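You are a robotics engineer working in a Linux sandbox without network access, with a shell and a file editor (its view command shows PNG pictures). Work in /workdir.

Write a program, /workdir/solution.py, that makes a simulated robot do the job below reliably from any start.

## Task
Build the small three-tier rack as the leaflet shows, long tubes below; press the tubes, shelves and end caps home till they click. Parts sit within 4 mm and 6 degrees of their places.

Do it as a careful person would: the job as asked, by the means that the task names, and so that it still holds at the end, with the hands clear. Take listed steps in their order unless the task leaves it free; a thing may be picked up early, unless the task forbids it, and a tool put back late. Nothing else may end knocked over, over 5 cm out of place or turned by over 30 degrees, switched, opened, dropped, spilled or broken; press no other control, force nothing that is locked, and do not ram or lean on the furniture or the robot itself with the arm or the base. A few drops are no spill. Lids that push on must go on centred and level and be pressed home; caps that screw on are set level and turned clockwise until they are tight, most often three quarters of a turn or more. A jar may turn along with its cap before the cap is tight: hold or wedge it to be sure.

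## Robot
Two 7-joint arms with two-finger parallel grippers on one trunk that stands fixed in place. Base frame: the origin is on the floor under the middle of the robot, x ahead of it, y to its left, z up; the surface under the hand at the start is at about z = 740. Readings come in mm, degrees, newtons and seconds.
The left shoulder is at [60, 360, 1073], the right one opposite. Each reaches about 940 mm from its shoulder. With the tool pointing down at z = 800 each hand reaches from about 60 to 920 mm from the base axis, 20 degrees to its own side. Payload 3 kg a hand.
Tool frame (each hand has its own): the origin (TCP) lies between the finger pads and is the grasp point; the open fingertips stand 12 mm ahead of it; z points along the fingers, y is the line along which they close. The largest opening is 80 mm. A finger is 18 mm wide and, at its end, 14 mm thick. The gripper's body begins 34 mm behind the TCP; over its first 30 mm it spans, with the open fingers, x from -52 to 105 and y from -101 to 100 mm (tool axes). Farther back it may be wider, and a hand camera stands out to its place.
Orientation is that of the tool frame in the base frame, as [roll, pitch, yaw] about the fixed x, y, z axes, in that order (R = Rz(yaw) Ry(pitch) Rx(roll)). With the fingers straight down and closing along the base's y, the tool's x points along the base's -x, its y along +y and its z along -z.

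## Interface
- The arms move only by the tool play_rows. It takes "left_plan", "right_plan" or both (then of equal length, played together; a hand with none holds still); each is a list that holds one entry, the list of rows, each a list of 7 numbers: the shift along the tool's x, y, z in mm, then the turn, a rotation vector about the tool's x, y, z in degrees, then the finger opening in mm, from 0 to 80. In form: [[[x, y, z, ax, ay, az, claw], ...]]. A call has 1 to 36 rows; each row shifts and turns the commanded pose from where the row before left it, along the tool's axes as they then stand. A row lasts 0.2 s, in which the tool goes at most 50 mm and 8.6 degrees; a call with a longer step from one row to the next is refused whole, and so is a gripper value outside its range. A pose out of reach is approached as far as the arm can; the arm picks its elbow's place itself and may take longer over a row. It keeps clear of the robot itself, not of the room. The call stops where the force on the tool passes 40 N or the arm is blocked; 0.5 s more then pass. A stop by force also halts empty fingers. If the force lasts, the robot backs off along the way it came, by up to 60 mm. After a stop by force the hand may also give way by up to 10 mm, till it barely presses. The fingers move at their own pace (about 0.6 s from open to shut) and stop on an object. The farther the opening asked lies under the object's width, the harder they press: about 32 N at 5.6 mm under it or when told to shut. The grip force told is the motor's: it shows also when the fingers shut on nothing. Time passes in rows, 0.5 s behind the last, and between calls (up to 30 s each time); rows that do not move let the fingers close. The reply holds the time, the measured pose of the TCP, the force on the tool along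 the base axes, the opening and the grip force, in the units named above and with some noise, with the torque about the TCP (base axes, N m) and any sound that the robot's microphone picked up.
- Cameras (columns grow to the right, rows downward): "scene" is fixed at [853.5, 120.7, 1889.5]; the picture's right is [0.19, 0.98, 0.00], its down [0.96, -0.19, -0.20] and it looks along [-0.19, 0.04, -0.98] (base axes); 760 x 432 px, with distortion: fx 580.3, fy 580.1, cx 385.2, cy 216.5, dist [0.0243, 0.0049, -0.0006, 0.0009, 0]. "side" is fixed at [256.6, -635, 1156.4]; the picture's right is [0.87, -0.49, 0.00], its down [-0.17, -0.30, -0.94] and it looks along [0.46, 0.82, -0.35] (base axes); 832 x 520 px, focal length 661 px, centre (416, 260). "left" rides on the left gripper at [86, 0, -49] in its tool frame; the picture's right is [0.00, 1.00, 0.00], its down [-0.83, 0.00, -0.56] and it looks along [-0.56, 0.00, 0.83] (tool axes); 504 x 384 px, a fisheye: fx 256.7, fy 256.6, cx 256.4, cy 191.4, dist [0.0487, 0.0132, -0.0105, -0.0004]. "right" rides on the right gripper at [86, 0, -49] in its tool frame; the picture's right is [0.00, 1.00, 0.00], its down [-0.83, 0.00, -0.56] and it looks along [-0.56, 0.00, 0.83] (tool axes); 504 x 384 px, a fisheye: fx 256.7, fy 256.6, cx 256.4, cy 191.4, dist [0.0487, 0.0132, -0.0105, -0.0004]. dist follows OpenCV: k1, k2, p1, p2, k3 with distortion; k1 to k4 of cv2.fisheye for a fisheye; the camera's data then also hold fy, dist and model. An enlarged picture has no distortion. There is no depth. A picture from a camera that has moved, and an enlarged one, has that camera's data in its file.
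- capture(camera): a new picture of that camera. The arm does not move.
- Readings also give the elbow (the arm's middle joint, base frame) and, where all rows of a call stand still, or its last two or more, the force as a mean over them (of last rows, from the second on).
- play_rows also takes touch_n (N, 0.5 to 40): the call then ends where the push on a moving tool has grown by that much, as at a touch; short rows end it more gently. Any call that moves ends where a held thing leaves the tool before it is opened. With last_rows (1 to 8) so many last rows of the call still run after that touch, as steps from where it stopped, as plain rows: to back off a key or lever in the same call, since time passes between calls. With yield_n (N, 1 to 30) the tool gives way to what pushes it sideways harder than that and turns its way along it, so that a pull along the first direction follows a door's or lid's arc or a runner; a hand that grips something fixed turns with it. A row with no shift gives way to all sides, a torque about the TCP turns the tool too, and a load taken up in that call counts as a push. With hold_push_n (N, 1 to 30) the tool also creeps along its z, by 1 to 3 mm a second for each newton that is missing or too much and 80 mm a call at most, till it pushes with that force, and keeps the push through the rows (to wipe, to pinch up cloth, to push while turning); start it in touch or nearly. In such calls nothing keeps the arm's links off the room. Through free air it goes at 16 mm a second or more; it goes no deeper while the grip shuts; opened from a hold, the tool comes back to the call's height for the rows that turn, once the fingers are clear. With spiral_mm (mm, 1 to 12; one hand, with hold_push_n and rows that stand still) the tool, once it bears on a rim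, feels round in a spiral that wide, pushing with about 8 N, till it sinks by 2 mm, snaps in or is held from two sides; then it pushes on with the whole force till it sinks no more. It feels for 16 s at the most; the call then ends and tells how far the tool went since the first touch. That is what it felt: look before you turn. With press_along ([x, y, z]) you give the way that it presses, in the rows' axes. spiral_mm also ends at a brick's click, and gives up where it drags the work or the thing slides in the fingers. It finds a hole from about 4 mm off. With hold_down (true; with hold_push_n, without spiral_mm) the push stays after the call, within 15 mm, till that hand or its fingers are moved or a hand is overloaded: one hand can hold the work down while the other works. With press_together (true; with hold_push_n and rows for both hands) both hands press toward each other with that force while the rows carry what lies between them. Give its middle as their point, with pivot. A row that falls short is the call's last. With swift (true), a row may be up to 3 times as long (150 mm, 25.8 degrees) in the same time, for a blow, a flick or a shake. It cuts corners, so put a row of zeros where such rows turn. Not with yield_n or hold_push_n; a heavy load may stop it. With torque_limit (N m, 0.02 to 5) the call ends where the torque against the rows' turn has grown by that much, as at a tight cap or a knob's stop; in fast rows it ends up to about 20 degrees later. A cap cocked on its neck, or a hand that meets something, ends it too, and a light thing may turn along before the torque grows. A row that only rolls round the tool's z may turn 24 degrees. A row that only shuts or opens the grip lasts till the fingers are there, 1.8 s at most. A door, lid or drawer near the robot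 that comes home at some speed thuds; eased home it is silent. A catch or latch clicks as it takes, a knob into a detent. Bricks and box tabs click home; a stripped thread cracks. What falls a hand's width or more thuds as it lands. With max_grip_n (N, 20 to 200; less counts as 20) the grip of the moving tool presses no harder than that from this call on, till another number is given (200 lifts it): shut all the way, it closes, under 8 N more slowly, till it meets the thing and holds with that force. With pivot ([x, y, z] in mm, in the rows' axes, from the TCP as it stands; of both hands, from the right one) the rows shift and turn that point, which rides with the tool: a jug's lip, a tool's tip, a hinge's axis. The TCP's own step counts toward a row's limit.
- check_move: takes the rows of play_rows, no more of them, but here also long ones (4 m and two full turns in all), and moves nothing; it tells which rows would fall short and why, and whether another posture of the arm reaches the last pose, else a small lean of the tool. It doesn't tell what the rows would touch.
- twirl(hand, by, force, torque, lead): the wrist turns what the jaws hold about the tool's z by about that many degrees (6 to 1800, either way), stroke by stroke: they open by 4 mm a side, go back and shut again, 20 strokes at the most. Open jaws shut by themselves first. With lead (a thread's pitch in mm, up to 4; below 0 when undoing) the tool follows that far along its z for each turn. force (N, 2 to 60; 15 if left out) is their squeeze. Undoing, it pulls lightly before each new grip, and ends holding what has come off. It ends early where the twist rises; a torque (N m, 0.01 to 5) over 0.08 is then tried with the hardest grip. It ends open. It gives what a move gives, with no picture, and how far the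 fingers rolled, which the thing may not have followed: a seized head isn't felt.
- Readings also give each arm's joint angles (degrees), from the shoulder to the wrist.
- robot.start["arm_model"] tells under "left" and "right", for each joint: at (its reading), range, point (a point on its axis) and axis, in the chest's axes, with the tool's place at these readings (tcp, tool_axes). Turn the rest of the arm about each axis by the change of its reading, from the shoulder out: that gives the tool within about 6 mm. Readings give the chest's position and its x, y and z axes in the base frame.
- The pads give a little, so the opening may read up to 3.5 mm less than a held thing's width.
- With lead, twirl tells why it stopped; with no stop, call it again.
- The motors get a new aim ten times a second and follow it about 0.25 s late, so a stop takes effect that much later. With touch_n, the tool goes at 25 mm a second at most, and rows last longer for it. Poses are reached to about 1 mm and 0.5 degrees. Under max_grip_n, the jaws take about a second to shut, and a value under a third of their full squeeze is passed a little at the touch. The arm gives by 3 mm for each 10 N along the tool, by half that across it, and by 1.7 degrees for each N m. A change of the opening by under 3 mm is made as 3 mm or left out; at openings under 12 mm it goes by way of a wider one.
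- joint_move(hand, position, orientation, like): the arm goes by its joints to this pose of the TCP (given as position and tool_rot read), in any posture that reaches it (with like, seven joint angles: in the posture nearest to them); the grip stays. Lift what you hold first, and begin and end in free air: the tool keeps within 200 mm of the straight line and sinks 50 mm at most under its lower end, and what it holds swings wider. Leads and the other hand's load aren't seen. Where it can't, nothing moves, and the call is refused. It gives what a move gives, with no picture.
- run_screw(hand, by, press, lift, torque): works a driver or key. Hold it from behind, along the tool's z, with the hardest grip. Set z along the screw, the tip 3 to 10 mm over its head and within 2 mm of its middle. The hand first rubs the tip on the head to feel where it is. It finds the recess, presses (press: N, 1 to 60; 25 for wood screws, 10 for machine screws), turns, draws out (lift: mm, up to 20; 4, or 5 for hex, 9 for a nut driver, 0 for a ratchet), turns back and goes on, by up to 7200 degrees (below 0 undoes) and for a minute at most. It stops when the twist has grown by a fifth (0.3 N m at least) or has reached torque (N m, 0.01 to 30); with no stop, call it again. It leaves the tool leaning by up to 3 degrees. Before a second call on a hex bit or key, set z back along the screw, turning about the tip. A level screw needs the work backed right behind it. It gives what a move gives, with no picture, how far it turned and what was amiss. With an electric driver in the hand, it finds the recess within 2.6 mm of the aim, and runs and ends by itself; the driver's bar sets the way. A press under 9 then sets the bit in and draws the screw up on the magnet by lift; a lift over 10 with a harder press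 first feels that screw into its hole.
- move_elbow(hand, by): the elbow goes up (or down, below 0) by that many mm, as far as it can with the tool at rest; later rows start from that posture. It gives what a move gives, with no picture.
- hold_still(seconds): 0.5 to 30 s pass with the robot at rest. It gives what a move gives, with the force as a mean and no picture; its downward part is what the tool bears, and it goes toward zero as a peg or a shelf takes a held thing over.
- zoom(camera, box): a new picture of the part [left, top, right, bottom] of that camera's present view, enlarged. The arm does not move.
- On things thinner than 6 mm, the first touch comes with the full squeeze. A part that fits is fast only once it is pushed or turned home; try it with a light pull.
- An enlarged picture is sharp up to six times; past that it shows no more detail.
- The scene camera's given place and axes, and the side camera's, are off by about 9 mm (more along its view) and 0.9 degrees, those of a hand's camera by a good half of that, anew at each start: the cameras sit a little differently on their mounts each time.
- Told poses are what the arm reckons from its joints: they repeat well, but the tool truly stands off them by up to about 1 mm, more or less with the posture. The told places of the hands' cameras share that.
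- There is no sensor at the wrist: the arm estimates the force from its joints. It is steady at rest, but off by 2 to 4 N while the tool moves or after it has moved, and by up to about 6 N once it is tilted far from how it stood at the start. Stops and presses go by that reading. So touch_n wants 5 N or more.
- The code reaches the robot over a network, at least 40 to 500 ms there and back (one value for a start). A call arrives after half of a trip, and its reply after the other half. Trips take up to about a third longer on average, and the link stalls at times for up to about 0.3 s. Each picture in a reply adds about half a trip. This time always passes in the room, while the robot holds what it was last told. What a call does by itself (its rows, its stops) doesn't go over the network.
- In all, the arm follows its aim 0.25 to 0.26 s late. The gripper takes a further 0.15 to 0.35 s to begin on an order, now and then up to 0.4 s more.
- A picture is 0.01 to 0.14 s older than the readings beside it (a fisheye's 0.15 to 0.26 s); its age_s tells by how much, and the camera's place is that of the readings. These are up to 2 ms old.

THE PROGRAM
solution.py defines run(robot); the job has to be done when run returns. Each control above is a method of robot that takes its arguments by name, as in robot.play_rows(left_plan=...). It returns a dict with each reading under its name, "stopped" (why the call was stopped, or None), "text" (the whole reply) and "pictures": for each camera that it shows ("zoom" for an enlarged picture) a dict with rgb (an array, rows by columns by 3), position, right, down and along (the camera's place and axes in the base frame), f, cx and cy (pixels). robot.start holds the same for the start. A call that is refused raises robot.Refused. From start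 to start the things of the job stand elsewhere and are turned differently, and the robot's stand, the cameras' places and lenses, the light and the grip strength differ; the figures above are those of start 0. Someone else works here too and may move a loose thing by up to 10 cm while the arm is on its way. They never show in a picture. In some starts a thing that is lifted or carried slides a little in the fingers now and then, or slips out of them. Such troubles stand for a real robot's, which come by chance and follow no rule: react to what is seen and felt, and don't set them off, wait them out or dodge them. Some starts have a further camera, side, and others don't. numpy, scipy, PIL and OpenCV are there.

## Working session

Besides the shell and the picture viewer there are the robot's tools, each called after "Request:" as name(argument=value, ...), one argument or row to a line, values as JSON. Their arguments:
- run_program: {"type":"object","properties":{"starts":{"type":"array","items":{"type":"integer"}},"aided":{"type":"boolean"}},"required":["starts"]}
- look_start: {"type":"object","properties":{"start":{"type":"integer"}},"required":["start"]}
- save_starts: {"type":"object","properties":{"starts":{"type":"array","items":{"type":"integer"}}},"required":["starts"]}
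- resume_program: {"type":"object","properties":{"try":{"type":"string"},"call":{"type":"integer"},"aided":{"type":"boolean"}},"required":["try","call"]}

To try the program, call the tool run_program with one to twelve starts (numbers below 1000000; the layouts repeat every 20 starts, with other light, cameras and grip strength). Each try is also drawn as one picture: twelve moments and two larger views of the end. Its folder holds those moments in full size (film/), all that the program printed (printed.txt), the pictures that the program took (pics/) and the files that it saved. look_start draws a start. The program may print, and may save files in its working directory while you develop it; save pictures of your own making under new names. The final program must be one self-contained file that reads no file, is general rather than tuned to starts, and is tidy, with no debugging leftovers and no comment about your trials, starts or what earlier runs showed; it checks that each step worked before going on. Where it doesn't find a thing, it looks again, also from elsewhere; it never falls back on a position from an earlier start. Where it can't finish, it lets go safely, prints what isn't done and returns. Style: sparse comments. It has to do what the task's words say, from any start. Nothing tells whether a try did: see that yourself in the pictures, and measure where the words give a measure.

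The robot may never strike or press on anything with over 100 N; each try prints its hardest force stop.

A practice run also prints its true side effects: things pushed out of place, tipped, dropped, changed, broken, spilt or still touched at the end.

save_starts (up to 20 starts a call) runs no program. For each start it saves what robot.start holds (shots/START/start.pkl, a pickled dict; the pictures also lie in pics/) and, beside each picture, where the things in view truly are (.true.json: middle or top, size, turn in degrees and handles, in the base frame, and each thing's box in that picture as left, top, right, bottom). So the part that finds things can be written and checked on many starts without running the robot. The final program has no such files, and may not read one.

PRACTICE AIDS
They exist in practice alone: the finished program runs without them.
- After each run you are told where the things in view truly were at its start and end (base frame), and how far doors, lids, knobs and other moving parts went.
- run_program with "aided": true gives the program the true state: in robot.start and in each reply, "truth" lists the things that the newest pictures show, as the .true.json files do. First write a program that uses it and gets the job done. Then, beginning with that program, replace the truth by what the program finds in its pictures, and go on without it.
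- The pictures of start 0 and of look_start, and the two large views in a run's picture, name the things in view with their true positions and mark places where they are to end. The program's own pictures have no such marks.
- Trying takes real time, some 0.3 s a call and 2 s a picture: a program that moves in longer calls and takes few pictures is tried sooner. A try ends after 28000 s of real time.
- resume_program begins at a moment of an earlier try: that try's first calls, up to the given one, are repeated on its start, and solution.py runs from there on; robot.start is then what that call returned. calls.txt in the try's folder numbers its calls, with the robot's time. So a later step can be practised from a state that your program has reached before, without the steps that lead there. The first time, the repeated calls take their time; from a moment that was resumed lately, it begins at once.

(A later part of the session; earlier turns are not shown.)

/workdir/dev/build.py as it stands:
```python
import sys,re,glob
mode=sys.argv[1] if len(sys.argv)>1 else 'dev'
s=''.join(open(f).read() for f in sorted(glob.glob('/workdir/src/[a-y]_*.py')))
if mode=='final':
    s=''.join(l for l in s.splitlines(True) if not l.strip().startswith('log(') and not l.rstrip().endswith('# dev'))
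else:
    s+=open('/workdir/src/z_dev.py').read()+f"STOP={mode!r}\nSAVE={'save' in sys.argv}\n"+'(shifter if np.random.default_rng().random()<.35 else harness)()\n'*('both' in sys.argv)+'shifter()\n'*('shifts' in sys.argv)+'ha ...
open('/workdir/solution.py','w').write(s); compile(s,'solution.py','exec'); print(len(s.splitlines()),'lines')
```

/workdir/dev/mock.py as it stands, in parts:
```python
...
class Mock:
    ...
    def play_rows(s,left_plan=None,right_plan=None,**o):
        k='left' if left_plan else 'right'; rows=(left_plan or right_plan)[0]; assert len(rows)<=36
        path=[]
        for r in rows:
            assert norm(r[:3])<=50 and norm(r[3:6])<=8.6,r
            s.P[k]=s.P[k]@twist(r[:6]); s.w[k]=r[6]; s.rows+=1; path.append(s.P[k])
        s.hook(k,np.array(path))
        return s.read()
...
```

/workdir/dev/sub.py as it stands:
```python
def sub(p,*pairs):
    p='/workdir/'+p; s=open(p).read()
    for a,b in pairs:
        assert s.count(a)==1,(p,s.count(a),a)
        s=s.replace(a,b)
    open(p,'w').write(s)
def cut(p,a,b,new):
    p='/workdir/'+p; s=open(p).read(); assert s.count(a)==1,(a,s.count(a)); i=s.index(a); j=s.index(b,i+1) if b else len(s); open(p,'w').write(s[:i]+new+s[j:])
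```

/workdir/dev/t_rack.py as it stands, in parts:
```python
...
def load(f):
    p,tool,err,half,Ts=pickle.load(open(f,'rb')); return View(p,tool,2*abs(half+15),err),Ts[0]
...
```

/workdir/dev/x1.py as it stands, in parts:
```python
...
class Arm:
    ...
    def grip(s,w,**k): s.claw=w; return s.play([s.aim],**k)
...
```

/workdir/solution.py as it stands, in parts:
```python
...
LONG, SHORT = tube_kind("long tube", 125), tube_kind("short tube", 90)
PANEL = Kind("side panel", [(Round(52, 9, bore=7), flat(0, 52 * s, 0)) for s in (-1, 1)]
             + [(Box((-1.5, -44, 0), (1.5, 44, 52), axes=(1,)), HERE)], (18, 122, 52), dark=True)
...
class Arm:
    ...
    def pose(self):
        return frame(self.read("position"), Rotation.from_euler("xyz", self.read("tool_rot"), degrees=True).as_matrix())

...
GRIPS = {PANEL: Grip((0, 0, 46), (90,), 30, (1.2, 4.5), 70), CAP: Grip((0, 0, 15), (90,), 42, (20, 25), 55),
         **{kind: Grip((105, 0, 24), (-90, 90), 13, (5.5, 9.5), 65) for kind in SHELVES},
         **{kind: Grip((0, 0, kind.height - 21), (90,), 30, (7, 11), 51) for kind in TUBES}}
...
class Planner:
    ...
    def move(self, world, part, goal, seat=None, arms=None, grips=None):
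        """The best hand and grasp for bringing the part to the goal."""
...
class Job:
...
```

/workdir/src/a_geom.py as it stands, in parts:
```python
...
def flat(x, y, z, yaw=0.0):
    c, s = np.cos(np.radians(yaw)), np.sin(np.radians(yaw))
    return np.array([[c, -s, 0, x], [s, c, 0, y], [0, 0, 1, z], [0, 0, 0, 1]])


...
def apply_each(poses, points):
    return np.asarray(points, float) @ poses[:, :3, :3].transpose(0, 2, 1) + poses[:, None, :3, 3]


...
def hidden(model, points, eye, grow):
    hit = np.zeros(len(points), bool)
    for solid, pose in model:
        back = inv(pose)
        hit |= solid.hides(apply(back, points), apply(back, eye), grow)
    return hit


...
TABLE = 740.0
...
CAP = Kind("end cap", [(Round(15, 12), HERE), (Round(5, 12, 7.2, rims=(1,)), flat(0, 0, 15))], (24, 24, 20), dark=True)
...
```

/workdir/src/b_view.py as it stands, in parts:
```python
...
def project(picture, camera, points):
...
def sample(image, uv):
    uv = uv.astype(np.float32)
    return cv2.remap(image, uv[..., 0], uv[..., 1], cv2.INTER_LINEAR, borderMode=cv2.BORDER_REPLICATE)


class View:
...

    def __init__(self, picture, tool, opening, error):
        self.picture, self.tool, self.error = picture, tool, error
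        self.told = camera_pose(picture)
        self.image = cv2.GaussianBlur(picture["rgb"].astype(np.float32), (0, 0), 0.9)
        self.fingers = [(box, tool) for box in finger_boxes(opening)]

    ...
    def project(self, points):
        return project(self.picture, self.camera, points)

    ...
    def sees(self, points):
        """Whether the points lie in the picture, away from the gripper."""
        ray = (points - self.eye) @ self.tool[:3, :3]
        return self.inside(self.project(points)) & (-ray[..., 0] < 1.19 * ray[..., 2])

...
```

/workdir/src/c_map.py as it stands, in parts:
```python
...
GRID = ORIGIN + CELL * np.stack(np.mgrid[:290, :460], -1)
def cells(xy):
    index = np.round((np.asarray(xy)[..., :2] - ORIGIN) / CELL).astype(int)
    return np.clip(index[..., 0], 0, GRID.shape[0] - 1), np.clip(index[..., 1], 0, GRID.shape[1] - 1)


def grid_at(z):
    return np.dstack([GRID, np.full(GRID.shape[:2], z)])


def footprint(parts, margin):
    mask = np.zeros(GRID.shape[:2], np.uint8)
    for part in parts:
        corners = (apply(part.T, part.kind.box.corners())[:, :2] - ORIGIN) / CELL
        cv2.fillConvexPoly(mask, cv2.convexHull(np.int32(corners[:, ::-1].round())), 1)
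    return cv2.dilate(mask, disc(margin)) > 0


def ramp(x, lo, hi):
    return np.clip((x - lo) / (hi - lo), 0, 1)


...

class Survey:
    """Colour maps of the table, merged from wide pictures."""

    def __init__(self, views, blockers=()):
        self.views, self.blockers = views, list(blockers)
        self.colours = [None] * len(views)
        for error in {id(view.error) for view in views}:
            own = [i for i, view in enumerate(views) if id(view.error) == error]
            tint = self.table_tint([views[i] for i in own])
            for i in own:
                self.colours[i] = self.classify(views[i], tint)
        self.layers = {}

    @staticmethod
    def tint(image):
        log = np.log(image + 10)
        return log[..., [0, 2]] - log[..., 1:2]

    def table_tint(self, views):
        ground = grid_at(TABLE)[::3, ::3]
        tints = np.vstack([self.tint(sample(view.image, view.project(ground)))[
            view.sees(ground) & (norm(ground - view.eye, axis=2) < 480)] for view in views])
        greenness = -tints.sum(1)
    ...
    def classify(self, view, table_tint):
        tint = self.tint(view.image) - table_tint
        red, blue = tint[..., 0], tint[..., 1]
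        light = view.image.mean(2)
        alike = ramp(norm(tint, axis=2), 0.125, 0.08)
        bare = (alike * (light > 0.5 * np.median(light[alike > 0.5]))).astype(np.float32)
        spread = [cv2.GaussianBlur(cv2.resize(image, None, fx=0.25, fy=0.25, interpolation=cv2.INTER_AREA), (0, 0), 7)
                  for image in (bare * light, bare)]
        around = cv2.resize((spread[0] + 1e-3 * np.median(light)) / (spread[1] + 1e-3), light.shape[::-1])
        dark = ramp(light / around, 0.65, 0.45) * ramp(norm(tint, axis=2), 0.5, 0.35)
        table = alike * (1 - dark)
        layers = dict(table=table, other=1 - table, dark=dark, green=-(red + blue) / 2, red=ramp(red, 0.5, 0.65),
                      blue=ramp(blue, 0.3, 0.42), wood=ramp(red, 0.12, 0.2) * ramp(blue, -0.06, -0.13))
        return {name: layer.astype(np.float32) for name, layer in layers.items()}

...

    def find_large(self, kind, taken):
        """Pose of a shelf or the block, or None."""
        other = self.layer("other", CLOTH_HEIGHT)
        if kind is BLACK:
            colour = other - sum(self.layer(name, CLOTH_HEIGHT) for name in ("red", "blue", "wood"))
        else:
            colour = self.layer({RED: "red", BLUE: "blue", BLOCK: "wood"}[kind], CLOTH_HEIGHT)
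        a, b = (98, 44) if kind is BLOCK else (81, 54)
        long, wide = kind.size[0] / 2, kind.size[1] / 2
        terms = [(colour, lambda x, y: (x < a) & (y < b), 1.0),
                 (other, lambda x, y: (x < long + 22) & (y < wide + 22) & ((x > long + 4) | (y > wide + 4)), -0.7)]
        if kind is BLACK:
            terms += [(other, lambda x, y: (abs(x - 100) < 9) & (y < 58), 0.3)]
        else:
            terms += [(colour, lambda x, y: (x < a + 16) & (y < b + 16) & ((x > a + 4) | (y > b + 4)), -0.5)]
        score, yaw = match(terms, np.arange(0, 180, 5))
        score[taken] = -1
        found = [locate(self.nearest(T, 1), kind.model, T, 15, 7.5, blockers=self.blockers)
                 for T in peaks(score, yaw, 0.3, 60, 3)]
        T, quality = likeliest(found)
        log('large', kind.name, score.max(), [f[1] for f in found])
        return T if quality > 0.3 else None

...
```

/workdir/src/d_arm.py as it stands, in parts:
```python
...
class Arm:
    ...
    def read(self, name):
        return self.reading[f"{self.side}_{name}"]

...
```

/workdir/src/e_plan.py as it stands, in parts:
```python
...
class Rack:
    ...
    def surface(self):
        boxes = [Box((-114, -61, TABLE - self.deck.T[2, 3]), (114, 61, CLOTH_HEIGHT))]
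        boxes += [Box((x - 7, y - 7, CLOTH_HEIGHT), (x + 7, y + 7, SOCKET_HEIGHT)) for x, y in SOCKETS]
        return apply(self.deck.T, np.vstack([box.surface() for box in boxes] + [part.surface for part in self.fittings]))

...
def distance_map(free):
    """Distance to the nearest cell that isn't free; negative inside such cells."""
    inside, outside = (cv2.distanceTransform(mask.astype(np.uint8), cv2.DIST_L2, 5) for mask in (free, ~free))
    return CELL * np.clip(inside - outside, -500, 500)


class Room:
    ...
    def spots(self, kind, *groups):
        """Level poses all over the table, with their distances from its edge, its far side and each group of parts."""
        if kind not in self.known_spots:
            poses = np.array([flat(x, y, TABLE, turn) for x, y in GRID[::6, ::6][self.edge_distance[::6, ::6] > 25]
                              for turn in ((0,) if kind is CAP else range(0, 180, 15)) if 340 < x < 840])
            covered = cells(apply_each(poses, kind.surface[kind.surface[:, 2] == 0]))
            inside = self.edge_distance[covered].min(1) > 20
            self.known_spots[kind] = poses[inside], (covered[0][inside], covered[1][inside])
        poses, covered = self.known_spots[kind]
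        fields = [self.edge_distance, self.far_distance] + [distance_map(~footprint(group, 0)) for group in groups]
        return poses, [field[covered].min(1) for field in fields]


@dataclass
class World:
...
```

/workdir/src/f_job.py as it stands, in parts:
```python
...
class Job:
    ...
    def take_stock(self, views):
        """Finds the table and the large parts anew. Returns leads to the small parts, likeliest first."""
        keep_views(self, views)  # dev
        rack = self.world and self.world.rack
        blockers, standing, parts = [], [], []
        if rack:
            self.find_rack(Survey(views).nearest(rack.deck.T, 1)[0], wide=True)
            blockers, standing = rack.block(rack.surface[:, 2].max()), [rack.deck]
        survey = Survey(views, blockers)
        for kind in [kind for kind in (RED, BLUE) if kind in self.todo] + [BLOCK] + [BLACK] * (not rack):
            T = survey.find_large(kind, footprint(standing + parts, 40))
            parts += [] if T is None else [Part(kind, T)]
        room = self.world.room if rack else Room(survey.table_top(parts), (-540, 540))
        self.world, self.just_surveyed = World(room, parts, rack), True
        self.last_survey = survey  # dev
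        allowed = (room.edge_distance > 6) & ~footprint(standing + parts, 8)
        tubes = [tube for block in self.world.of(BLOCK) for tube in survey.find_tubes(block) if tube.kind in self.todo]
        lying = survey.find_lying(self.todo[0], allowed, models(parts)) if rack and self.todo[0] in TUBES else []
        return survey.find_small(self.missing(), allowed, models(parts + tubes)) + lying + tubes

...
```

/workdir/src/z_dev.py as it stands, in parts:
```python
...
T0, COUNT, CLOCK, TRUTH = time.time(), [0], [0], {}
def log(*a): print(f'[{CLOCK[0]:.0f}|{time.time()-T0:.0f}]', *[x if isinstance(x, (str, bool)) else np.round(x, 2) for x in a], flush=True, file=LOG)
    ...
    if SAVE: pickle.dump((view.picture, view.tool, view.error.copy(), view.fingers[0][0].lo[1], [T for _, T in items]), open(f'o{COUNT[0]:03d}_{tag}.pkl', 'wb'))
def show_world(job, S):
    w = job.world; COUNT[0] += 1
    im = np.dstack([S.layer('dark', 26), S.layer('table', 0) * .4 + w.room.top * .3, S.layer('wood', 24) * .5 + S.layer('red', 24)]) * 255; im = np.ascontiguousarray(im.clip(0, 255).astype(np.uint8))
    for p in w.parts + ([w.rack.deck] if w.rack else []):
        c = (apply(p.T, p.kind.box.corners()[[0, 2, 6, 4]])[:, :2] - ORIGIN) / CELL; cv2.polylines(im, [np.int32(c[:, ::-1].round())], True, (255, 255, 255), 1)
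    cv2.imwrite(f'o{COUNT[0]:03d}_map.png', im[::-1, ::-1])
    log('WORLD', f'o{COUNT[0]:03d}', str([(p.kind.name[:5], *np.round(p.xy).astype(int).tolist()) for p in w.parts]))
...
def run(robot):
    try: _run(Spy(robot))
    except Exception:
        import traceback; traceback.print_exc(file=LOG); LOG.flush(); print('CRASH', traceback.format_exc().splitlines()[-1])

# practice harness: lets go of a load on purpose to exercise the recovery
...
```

```bash
cd /workdir && cat dev/lib.py | head -60; cat dev/mock.py; cat dev/m_right.py; cat dev/lg.sh
```

```text
import sys,pickle,json,glob,time,os
exec(''.join(open(f).read() for f in sorted(glob.glob('/workdir/src/[a-y]_*.py'))))
np.set_printoptions(precision=2,suppress=True,linewidth=180)
VERB=[True]
def log(*a):
    if VERB[0]: print('   ',*[x if isinstance(x,(str,bool)) else np.round(x,2) for x in a])
def show(*a): pass
versus=lambda *a: ''
trace=show_world=keep_views=checkpoint=show
def from_pics(d):
    E={k:np.zeros(6) for k in('left','right')}; V=[]; RC=Rotation.from_matrix(np.c_[[0,1,0],[-.8269,0,-.5624],[-.5624,0,.8269]]).as_matrix()
    for f in sorted(glob.glob(d+'/pics/*.json')):
        side=f.split('_')[-1][:-5]
        if side in E and '/000_' not in f:
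            p=json.load(open(f)); p['rgb']=cv2.imread(f[:-5]+'.png')[:,:,::-1].copy()
            V.append(View(p,camera_pose(p)@inv(frame((86,0,-49.4),RC)),80,E[side]))
    return V
def overlay(view,*items,z=1):
    im=cv2.resize(np.ascontiguousarray(view.picture['rgb'][:,:,::-1]),None,fx=z,fy=z,interpolation=cv2.INTER_CUBIC)
    for model,T in items:
        P,_=view.outline(model,T)
        for u in (view.project(apply(T,P))+.5)*z-.5: cv2.circle(im,(int(u[0]*16),int(u[1]*16)),10,(0,255,255),-1,cv2.LINE_AA,4)
    return im
def cases(runs,tag,name):
    """saved (view, T, logline) for pictures of that tag whose log line mentions name"""
    out=[]
    for d in sorted(sum((glob.glob('/workdir/runs/'+r) for r in runs.split()),[])):
        L=open(d+'/log.txt').read().splitlines()
        for i,l in enumerate(L):
            if ' pic o' in l and l.endswith(tag):
                line=L[i-1] if tag=='held' else L[i+1]
                f=d+'/'+l.split()[-1]+'.pkl'
                if name in line and os.path.exists(f):
                    p,tool,err,half,Ts=pickle.load(open(f,'rb')); v=View(p,tool,2*abs(half+15),err); v.file=f[14:-4]; v.after=L[i+1]; out.append((v,Ts[0],line))
    return out
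exec(open('/workdir/dev/lib.py').read())
import traceback
KINDS={k.name:k for k in (BLACK,BLUE,RED,LONG,SHORT,PANEL,CAP,BLOCK)}
S0=pickle.load(open('/workdir/shots/0/start.pkl','rb'))
class Mock:
    class Refused(Exception): pass
    def __init__(s):
        s.start=dict(S0); s.P={'left':down((470,90,1100)),'right':down((470,-90,1100))}; s.P['left']=down((390,390,1130)); s.w={'left':80,'right':80}; s.rows=0; s.start.update(s.read()); s.paths=[]
    def read(s):
        r={'stopped':None,'heard':'snap','time_s':0}
        for k,T in s.P.items():
            r.update({k+'_position':T[:3,3].copy(),k+'_tool_rot':Rotation.from_matrix(T[:3,:3]).as_euler('xyz',degrees=True),k+'_grip_width':s.w[k],k+'_joint angles':[0]*7,k+'_force':np.zeros(3),k+'_wrist_torque':np.zeros(3)})
        return r
    def play_rows(s,left_plan=None,right_plan=None,**o):
        k='left' if left_plan else 'right'; rows=(left_plan or right_plan)[0]; assert len(rows)<=36
        path=[]
        for r in rows:
            assert norm(r[:3])<=50 and norm(r[3:6])<=8.6,r
            s.P[k]=s.P[k]@twist(r[:6]); s.w[k]=r[6]; s.rows+=1; path.append(s.P[k])
        s.hook(k,np.array(path))
        return s.read()
class Dummy:
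    def __init__(s,T): s.tool=T
Arm.look=lambda s,points=None: Dummy(s.pose)
Arm.holds=lambda s: True
Job.measure_load=lambda *a: None
def _on_seat(s,arm,kind,seat):
    s.count_in(kind,seat,True); return True
Job.find_on_seat=_on_seat
Job.lies_level=lambda *a: True
def locate(views,model,T,*a,**k): return T,.9
def fit(views,model,T,*a,**k): return T,.9
def locate_part(views,part,*a,**k): return part.T,.9
def load_world(d):
    top,parts,T=pickle.load(open(d+'/world.pkl','rb'))
    return World(Room(top,(-540,540)),[Part(KINDS[n],P) for n,P in parts])
def draw(w,extra=()):
    im=np.dstack([w.room.top*70]*3).astype(np.uint8); col={BLACK:(255,255,255),BLUE:(255,128,0),RED:(0,0,255),PANEL:(0,255,0),CAP:(0,255,255)}
    for p,c,th in [(p,col.get(p.kind,(0,128,255)),1) for p in w.parts]+list(extra):
        q=(apply(p.T,p.kind.box.corners()[[0,2,6,4]])[:,:2]-ORIGIN)/CELL; cv2.polylines(im,[np.int32(q[:,::-1].round())],True,c,th)
    return np.ascontiguousarray(im[::-1,::-1][40:,20:-20])
def trial(d,verb=False):
    VERB[0]=False; L=[]
    def lg(*a):
        L.append(a)
        if verb and a[0] not in('seen','held','rack','align','short','press','pressed','level','DONE','gripped'): print('   ',*[x if isinstance(x,(str,bool)) else np.round(x,1) for x in a])
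    globals()['log']=lg
    r=Mock(); job=Job(r); job.world=load_world(d); w0=World(job.world.room,[Part(p.kind,p.T.copy()) for p in job.world.parts]); bad=[0]; wall=[99]
    def hook(k,path):
        a=job.arms[k=='right']; bad[0]+=int(np.isinf(a.posture(path)[2]).sum()); wall[0]=min(wall[0],job.world.without(*job.world.parts).with_rack(None).clearances(a,path,a.opening,a.load)[1].min())
    r.hook=hook; t=time.time(); msg='ok'; extra=[]; extra2=[]; t1=0
    try:
        for n in range(45):
            job.step()
            if n==0: t1=time.time()-t
            if job.world.rack and not extra: extra=[(Part(BLACK,job.world.rack.deck.T),(255,0,255),2)]
            extra2+=[(Part(p.kind,p.T),(255,0,255),1) for p in job.world.of(PANEL,CAP) if not any(norm(p.xy-q.xy)<1 for q in w0.parts)]
            if not job.todo and not job.to_press: break
        else: msg='FAIL moves'
    except Trouble as e: msg='FAIL '+str(e)+f' ({len(job.todo)} left)'
    picks=[a for a in L if a[0]=='PICK']
    print(d[-7:],msg,f'{t1:.0f}/{time.time()-t:.0f}s rows',r.rows,'asides',sum(a[-1]=='ASIDE' for a in picks)-1,'unreach',bad[0],'wall',round(wall[0]),' '.join(f'{a[1][0] if a[1][:2] not in("bl","si") else a[1][:3]}{a[2][0].upper()}{"~"*(a[-1]=="ASIDE")}{"S"*(a[-2]=="SLEEVE")}{a[4]:.0f}'+(f'/{a[6]:.0f}' if a[6]>1 else '') for a in picks),flush=True)
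    im=draw(w0,extra+extra2); cv2.putText(im,d[-2:],(5,20),0,.6,(255,255,255),1); return im
if __name__=='__main__':
    ds=[d for d in sorted(glob.glob('/workdir/runs/02[56]_*')) if len(sys.argv)<2 or d[-2:] in sys.argv[1:]]
    if len(ds)>2:
        from multiprocessing import Pool
        ims=Pool(2).map(trial,ds,1)
    else: ims=[trial(d,True) for d in ds]
    while len(ims)%4: ims.append(ims[0]*0)
    cv2.imwrite('/workdir/v/mock.png',np.vstack([np.hstack(ims[i:i+4]) for i in range(0,len(ims),4)]))
import sys; sys.argv=['x']; __name__='m'
exec(open('/workdir/dev/mock.py').read())
VERB[0]=False
rng=np.random.default_rng(1)
ds=sorted(glob.glob('/workdir/runs/02[56]_*'))
for kind,lean in ((PANEL,90),(CAP,90),(CAP,134),(CAP,180),(LONG,90),(SHORT,90),(CAP,0),(PANEL,0)):
    out=[]; t=time.time()
    for n in range(20):
        r=Mock(); job=Job(r); w=load_world(ds[n]); 
        deck=Part(BLACK,flat(520,20,TABLE,rng.choice([90,75,105,0]))); rack=Rack(deck)
        todo=list(STEPS)
        for k in range({PANEL:12,CAP:15,LONG:2,SHORT:9}[kind]): rack=rack.plus(todo[0],rack.seats(todo[0])[0]); todo.pop(0)
        keep=w.of(BLOCK)+[p for p in w.of(RED,BLUE) if p.kind in todo]
        while True:
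            p=Part(kind,flat(rng.uniform(400,760),rng.uniform(-250,400),TABLE,rng.uniform(0,360))@resting(kind,lean))
            gap=min(o.kind.box.distance(apply(inv(o.T),p.surface)*[1,1,0]).min() for o in keep+[deck])
            if gap>2 and w.room.edge_distance[cells(p.surface)].min()>5: break
        w=World(w.room,keep+[p],rack)
        m=job.planner.right(w,p,deck) if lean else job.planner.next_move(w,None,todo)
        sh=''
        if not m:
            try: m2=job.planner.shift_rack(w,todo); sh=f' S{m2.cost:.0f}'+(f':{norm(m2.goal[:2,3]-deck.xy):.0f}mm left{job.planner.rehearse(w.with_rack(w.rack.moved_to(m2.goal)),None,todo,400)[0]}/{len(todo)}' if m2 else '')
            except Trouble as e: sh=str(e)
        rg=BLACK.box.distance(apply(inv(deck.T),p.surface)*[1,1,0]).min()
        out.append(f'{m.cost:.0f}'+('r' if m and lean and abs(lean_of(m.goal)-lean)<1 else '') + (f'({p.xy[0]:.0f},{p.xy[1]:.0f} g{gap:.0f} r{rg:.0f}{sh})' if not m else ''))
    print(kind.name,lean,f'{(time.time()-t)/20:.1f}s',' '.join(out),flush=True)
#!/bin/bash
# lg.sh run pattern before after
grep -vE 'large|panel \[|\] cap \[|tubes|mount|straight' /workdir/runs/$1/log.txt | grep -E -B${3:-8} -A${4:-1} "${2:-TROUBLE}" | cut -c1-${5:-210}
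```

```bash
cd /workdir && cat > /tmp/p.py <<'E'
exec(open('/workdir/dev/sub.py').read())
cut('src/c_map.py','class Survey:','    @staticmethod\n    def tint','''def nearest(views, T, count, blockers=()):
    """The wide pictures that show the place best."""
    def rank(view):
        points = T[:3, 3] + [[50, 0, 10], [0, 0, 10], [-50, 0, 10]]
        seen = view.sees(points) & ~hidden(blockers, points, view.eye, 6)
        return norm(view.eye - T[:3, 3]) + 300 * (~seen).sum()
    return sorted(views, key=rank)[:count]


class Survey:
    """Colour maps of the table, merged from wide pictures."""
    COLOURS = ("table", "dark", "red", "blue", "wood", "other", "green")

    def __init__(self, views, blockers=()):
        self.views, self.blockers, self.layers = views, list(blockers), {}
        hands = {view.hand for view in views}
        tints = {hand: self.table_tint([view for view in views if view.hand == hand]) for hand in hands}
        self.colours = [self.classify(view, tints[view.hand]) for view in views]

''')
cut('src/c_map.py','        layers = dict(table=table','    def find_large','''        wood = ramp(red, 0.12, 0.2) * ramp(blue, -0.06, -0.13)
        layers = table, dark, ramp(red, 0.5, 0.65), ramp(blue, 0.3, 0.42), wood, 1 - table, -(red + blue) / 2
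        return np.dstack(layers).astype(np.float16)

    def layer(self, colour, height):
        """How much of that colour the pictures show at that height over the table; near pictures count more."""
        if height not in self.layers:
            points, total, weights = grid_at(TABLE + height), 0, 0
            for view, colours in zip(self.views, self.colours):
                seen = view.sees(points)
                seen[seen] = ~hidden(self.blockers, points[seen], view.eye, 6)
                weight = np.float32(seen * (400 / norm(points - view.eye, axis=2)) ** 6)[..., None]
                total, weights = total + sample(np.float32(colours), view.project(points)) * weight, weights + weight
            unseen = np.float32([-(name == "green") for name in self.COLOURS])
            self.layers[height] = np.where(weights > 1e-4, total / (weights + 1e-9), unseen)
        return self.layers[height][..., self.COLOURS.index(colour)].copy()

    def nearest(self, T, count):
        return nearest(self.views, T, count, self.blockers)

''')
sub('src/b_view.py',('''    def __init__(self, picture, tool, opening, error):
        self.picture, self.tool, self.error = picture, tool, error
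''','''    def __init__(self, picture, tool, opening, error, hand=None):
        self.picture, self.tool, self.error, self.hand = picture, tool, error, hand or id(error)
'''))
sub('src/b_view.py',('''    def __init__(self, picture, tool, opening, error, hand=None):
        self.picture, self.tool, self.error, self.hand = picture, tool, error, hand or id(error)
''','''    def __init__(self, picture, tool, opening, error):
        self.picture, self.tool, self.error, self.hand = picture, tool, error, id(error)
'''))
sub('src/f_job.py',('Survey(views).nearest(rack.deck.T, 1)[0]','nearest(views, rack.deck.T, 1)[0]'),
('        self.last_survey = survey  # dev\n','        self.last_survey = map_picture(survey, room)  # dev\n'))
sub('src/z_dev.py',('''def show_world(job, S):
    w = job.world; COUNT[0] += 1
    im = np.dstack([S.layer('dark', 26), S.layer('table', 0) * .4 + w.room.top * .3, S.layer('wood', 24) * .5 + S.layer('red', 24)]) * 255; im = np.ascontiguousarray(im.clip(0, 255).astype(np.uint8))
''','''def map_picture(S, room):
    im = np.dstack([S.layer('dark', 26), S.layer('table', 0) * .4 + room.top * .3, S.layer('wood', 24) * .5 + S.layer('red', 24)]) * 255; return np.ascontiguousarray(im.clip(0, 255).astype(np.uint8))
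def show_world(job, im):
    w = job.world; COUNT[0] += 1; im = im.copy()
'''),("print('CRASH', traceback.format_exc().splitlines()[-1])","print('CRASH', traceback.format_exc().splitlines()[-1])\n    import resource; log('MEM', resource.getrusage(resource.RUSAGE_SELF).ru_maxrss // 1024, time.process_time())"))
sub('dev/lib.py',('trace=show_world=','trace=map_picture=show_world='))
sub('src/e_plan.py',('''            poses = np.array([flat(x, y, TABLE, turn) for x, y in GRID[::6, ::6][self.edge_distance[::6, ::6] > 25]
                              for turn in ((0,) if kind is CAP else range(0, 180, 15)) if 340 < x < 840])
            covered = cells(apply_each(poses, kind.surface[kind.surface[:, 2] == 0]))
            inside = self.edge_distance[covered].min(1) > 20
            self.known_spots[kind] = poses[inside], (covered[0][inside], covered[1][inside])
        poses, covered = self.known_spots[kind]
        fields = [self.edge_distance, self.far_distance] + [distance_map(~footprint(group, 0)) for group in groups]
        return poses, [field[covered].min(1) for field in fields]
''','''            poses = np.array([flat(x, y, TABLE, turn) for x, y in GRID[::6, ::6][self.edge_distance[::6, ::6] > 25]
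                              for turn in ((0,) if kind is CAP else range(0, 180, 15)) if 340 < x < 840])
            foot = kind.surface[kind.surface[:, 2] == 0]
            covered = np.vstack([np.int32(np.ravel_multi_index(cells(apply_each(some, foot)), GRID.shape[:2]))
                                 for some in np.array_split(poses, 12)])
            inside = self.edge_distance.take(covered).min(1) > 20
            self.known_spots[kind] = poses[inside], covered[inside]
        poses, covered = self.known_spots[kind]
        fields = [self.edge_distance, self.far_distance] + [distance_map(~footprint(group, 0)) for group in groups]
        return poses, [field.take(covered).min(1) for field in fields]
'''))
E
python3 /tmp/p.py; sed -i 's/^job=Job(Mock()); /Mock.hook=lambda *a:0; job=Job(Mock()); /; s/\*p.xy.round(1))/*p.xy.round(1).tolist())/' dev/t_mem.py; OMP_NUM_THREADS=1 python3 dev/t_mem.py
```

```text
start 103 MB peak 102 now 0.8s
/workdir/runs/032_start89/survey057.pkl
views 24 170 MB peak 171 now 0.9s
stock 330 MB peak 227 now 18.6s
[('red ', 541.0, 518.0), ('blue', 883.0, 527.0), ('tube', 781.0, -91.0), ('blac', 526.0, 32.0), ('side', 688.0, 560.0), ('side', 529.0, -223.0), ('side', 691.0, 455.0), ('end ', 631.0, 344.0), ('end ', 490.0, 272.0), ('end ', 553.0, 353.0), ('end ', 700.0, 632.0), ('long', 778.9, -166.9), ('long', 795.3, -121.8), ('long', 811.8, -76.7), ('long', 828.2, -31.6), ('shor', 733.8, -150.4), ('shor', 750.2, -105.3), ('shor', 766.7, -60.2), ('shor', 783.1, -15.1)]
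on top 330 MB peak 182 now 35.9s
site 330 MB peak 220 now 67.7s
steps 330 MB peak 220 now 107.2s
viewpoints 330 MB peak 220 now 107.2s
```

```bash
cd /workdir && top -bn1 | head -12; for d in runs/02[7-9]_* runs/030_*; do n=$(grep -c 'left the fingers' $d/printed.txt); [ $n -gt 0 ] && { echo "$d $n $(tail -1 $d/printed.txt | cut -c1-80)"; grep -E -B4 'TROUBLE.*left the fingers' $d/log.txt | grep -E 'PICK|thud|\.\. ' | cut -c1-170; }; done 2>/dev/null | head -70
```

```text
top - 19:23:25 up  6:02,  0 users,  load average: 0.70, 1.10, 4.55
Tasks: 80 total, 1 running, 79 sleep, 0 d-sleep, 0 stopped, 0 zombie
%Cpu(s):  0.0 us,  0.0 sy,  0.0 ni, 95.3 id,  2.3 wa,  0.0 hi,  0.0 si,  2.3 st 
MiB Mem :   3984.7 total,   3424.2 free,    347.8 used,    447.3 buff/cache     
MiB Swap:      0.0 total,      0.0 free,      0.0 used.   3636.9 avail Mem 

  PID USER      PR  NI    VIRT    RES    SHR S  %CPU  %MEM     TIME+ COMMAND
    1 root      10 -10   66468  14008   9928 S   4.9   0.3   2:15.63 process_a+
    2 root      20   0       0      0      0 S   0.0   0.0   0:00.01 kthreadd
    3 root      20   0       0      0      0 S   0.0   0.0   0:00.00 pool_work+
    4 root       0 -20       0      0      0 I   0.0   0.0   0:00.00 kworker/R+
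    5 root       0 -20       0      0      0 I   0.0   0.0   0:00.00 kworker/R+
runs/028_start60 2 Stopped: too many troubles. Not fitted: end cap, end cap, end cap, end cap
[620|505] PICK end cap left [636.51 327.79] 0.49 0.0 0.0  
[635|514]    .. left [ 596.4  218.9 1047.7] [-0.47 62.72 17.19 -0.09 -0.01 -6.82] [-0.2  0.6 -0.3] 0.0 stopped in row 11 (left hand): the held thing left the tool; the co
[694|552]    .. left [ 630.7  192.6 1046. ] [-50.66  40.49  19.18  -0.1   -0.4   -0.09] [-1.2  2.6 -0.8] 0.0 stopped in row 10 (left hand): the held thing left the tool; 
runs/029_start66 1 The rack is built.
[459|548] PICK blue shelf left [745.42 604.43] 4.17 79.44 0.0  
[476|559]    .. left [643.7 625.4 796.3] [-0.22 -0.07  0.8  -0.1   0.1   0.  ] [ 0.1 -1.  -0.8] 0.0 stopped in row 3 (left hand): the held thing left the tool; the comman
runs/029_start69 2 The rack is built.
[207|332] PICK side panel right [ 666.28 -141.78] 7.47 58.78 0.0 SLEEVE ASIDE
[227|343]    .. right [653.5 -29.4 844.1] [12.03 -8.95  1.56  0.1   0.2   0.23] [ 1.   0.9 -1.2] 0.0 stopped in row 7 (right hand): the held thing left the tool; the comm
[803|921] PICK end cap left [553.17 352.39] 0.83 0.0 0.0  
[814|928]    .. left [554.6 354.1 786.3] [ 0.4 -0.3  0.3 -0.  -0.   0. ] [-0.6 -0.3 -3.7] 0.0 stopped in row 3 (left hand): the held thing left the tool; the commanded po
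runs/029_start71 1 Stopped: too many troubles. Not fitted: side panel, red shelf, end cap, end cap,
[641|784]    .. right [ 742.6 -178.4  871.7] [ 0.49 -2.36 -1.05  0.4   0.    0.21] [0.  0.7 1.1] 30.4   
[652|794]    .. right [ 664.6   -8.1 1012.3] [ 99.86 -45.95  59.09   0.39   0.27  37.7 ] [-0.4  1.1  0.8] 0.0 stopped in row 12 (right hand): the held thing left the tool
runs/029_start72 2 The rack is built.
[207|351] PICK side panel left [582.22 -49.63] 4.99 -69.23 0.0  ASIDE
[220|361]    .. left [614.6  96.2 847.8] [ -96.77 -151.28    0.41    0.25   -0.3    12.71] [-0.9  0.2 -1.1] 0.0 stopped in row 6 (left hand): the held thing left the tool
[462|592] PICK blue shelf left [683.35 608.8 ] 4.83 -17.35 0.0  
[479|606]    .. left [653.  508.6 795.2] [ 0.07 -0.44  0.5  -0.    0.   -0.  ] [-1.3 -0.7 -0.4] 0.0 stopped in row 3 (left hand): the held thing left the tool; the comman
runs/029_start74 2 Stopped: too many troubles. Not fitted: end cap
[164|330]    .. right [579.2  -3.9 873.5] [-2.03  1.83  0.7  -0.2   0.2  -0.38] [ 0.4 -1.3  0.3] 30.5   
[174|338]    .. right [ 654.3 -136.7  918.1] [ 25.38 105.67 -69.67  -0.04  -0.21 -42.74] [-0.4  1.2 -0.9] 0.0 stopped in row 10 (right hand): the held thing left the tool
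[339|502]    .. left [361.3 299.7 754.1] [ 0.41 -0.13  0.87  0.13  0.2   0.2 ] [1.3 0.3 0.6] 41.9 stopped in row 6 (left hand): the force on the tool passed its limit at 
[345|508]    .. left [434.2 289.  830.1] [   8.22  255.96  -15.8   -20.36   -0.39 -148.9 ] [-0.8 -0.7  0.3] 0.0 stopped in row 9 (left hand): the held thing left the tool
```

```bash
cd /workdir && for s in 93 97; do echo == $s; grep -E 'TROUBLE|DROP|WORLD|INSPECT|SHIFT|CRASH' runs/032_start$s/log.txt | cut -c1-330; tail -2 runs/032_start$s/log.txt | cut -c1-200; done; grep -B1 -A0 'INSPECT' runs/032_start88/log.txt | cut -c1-200
```

```text
== 93
[28|55] WORLD o001 [('red s', 457, 482), ('blue ', 737, 482), ('tube ', 691, -155), ('black', 668, 209), ('side ', 436, -279), ('side ', 527, 12), ('side ', 540, -93), ('side ', 425, -133), ('end c', 472, 183), ('end c', 534, 177), ('end c', 457, 49), ('end c', 508, 127), ('short', 668, -180), ('short', 666, -132), ('short', 669
[93|173] WORLD o010 [('red s', 456, 476), ('blue ', 735, 476), ('tube ', 686, -156), ('black', 666, 202), ('side ', 431, -280), ('side ', 519, 10), ('side ', 533, -93), ('side ', 420, -132), ('end c', 471, 177), ('end c', 507, 120), ('end c', 533, 171), ('end c', 451, 45), ('short', 660, -85), ('short', 662, -181), ('short', 661
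[229|410] TROUBLE the black shelf isn't where it was
[263|472] WORLD o020 [('red s', 456, 476), ('blue ', 735, 476), ('tube ', 685, -156), ('black', 666, 202), ('side ', 431, -280), ('end c', 471, 177), ('end c', 507, 120), ('end c', 533, 171), ('short', 660, -85), ('short', 662, -181), ('short', 661, -133), ('short', 664, -229), ('long ', 708, -83), ('long ', 710, -179), ('long '
[263|472] small end cap 0 0 [427. 293.] 0.0 0.3 0.46
[263|472] WORLD o020 [('red s', 456, 476), ('blue ', 735, 476), ('tube ', 685, -156), ('black', 666, 202), ('side ', 431, -280), ('end c', 471, 177), ('end c', 507, 120), ('end c', 533, 171), ('short'
== 97
[35|74] WORLD o001 [('red s', 520, 443), ('blue ', 762, 499), ('tube ', 699, -158), ('black', 726, 158), ('side ', 654, 33), ('side ', 472, -228), ('side ', 535, -129), ('side ', 601, -301), ('end c', 531, 116), ('end c', 657, 341), ('end c', 591, 262), ('end c', 486, 53), ('long ', 718, -130), ('short', 671, -138), ('short', 68
[111|198] WORLD o010 [('red s', 517, 442), ('blue ', 758, 499), ('tube ', 704, -160), ('black', 723, 157), ('side ', 604, -303), ('side ', 652, 29), ('side ', 476, -228), ('side ', 535, -133), ('end c', 652, 339), ('end c', 585, 260), ('end c', 529, 115), ('end c', 482, 51), ('short', 694, -235), ('short', 666, -94), ('short', 6
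[208|347] DROP end cap [455.9 272.  817.9]
[214|348] TROUBLE the end cap left the fingers
[296|545] INSPECT end cap left 2.58 0.9 [435.24 313.5 ] 0 0.0 -
[296|546] WORLD o018 [('red s', 517, 442), ('blue ', 758, 499), ('tube ', 704, -160), ('black', 723, 157), ('side ', 604, -303), ('side ', 476, -228), ('side ', 535, -133), ('end c', 652, 339), ('end c', 585, 260), ('short', 694, -235), ('short', 666, -94), ('short', 675, -141), ('short', 685, -188), ('long ', 723, -132), ('long
[729|930] seen side panel 0.92 [ 604.99 -303.07  740.  ] 85.06 [0.94 0.32 0.  ] T[0.  0.1 0. ] tilt 0/0.0 dyaw -0
[735|949] gripped 2.5 0.7
[318|564]    pic o019_inspect
[318|564] INSPECT end cap right 2.26 0.49 [649.13 -23.52] 0 0.0 -
```

```bash
cd /workdir && cat >> src/z_dev.py <<'E'

def toppler():
    rng = np.random.default_rng(); left = [3]
    chance = {CAP: .5, PANEL: .4, LONG: .15, SHORT: .15}
    _pick, _play = Job.pick, Arm.play
    def pick(self, move):
        move.arm.fuse = None
        if left[0] and move.grip in GRIPS.values() and rng.random() < chance.get(move.part.kind, 0):
            move.arm.fuse = int(rng.integers(6, 14))
        _pick(self, move)
    def play(self, poses, **options):
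        if self.load and getattr(self, 'fuse', None) is not None and 'touch_n' not in options:
            if len(poses) <= self.fuse: self.fuse -= len(poses)
            else:
                k, self.fuse = self.fuse, None; left[0] -= 1; kind = self.load.kind
                if k: _play(self, poses[:k])
                side = rng.choice([-1, 1]); turn = [7 * side, 0, 0] if kind is PANEL else [0, -8, 0]; n = 5 if kind in (PANEL, LONG, SHORT) else 7
                up = list(-self.pose[2, :3] * -25); go = lambda rows: self.robot.play_rows(**{self.side + '_plan': [[[float(v) for v in r] for r in rows]]})
                w = self.grip.widths[1] + 14
                go([up + [0] * 4] * 2 + [[0, 0, 0, *turn, 0]] * n); go([[0] * 6 + [w]] * 4)
                go([[0, 0, 0, *-np.array(turn), w]] * n); go([[0] * 7])
                self.reading = self.robot.hold_still(seconds=.5)
                log('DROP', kind.name, self.pose[:3, 3]); self.pushing_at = None
                return _play(self, [self.pose])
        return _play(self, poses, **options)
    Job.pick, Arm.play = pick, play
E
sed -i "s/+'harness()\\\\n'\*('drops' in sys.argv)/+'harness()\\\\n'*('drops' in sys.argv)+'toppler()\\\\n'*('topple' in sys.argv)/" dev/build.py; python3 dev/build.py dev save topple; tail -3 solution.py
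```

```text
1958 lines
STOP='dev'
SAVE=True
toppler()
```

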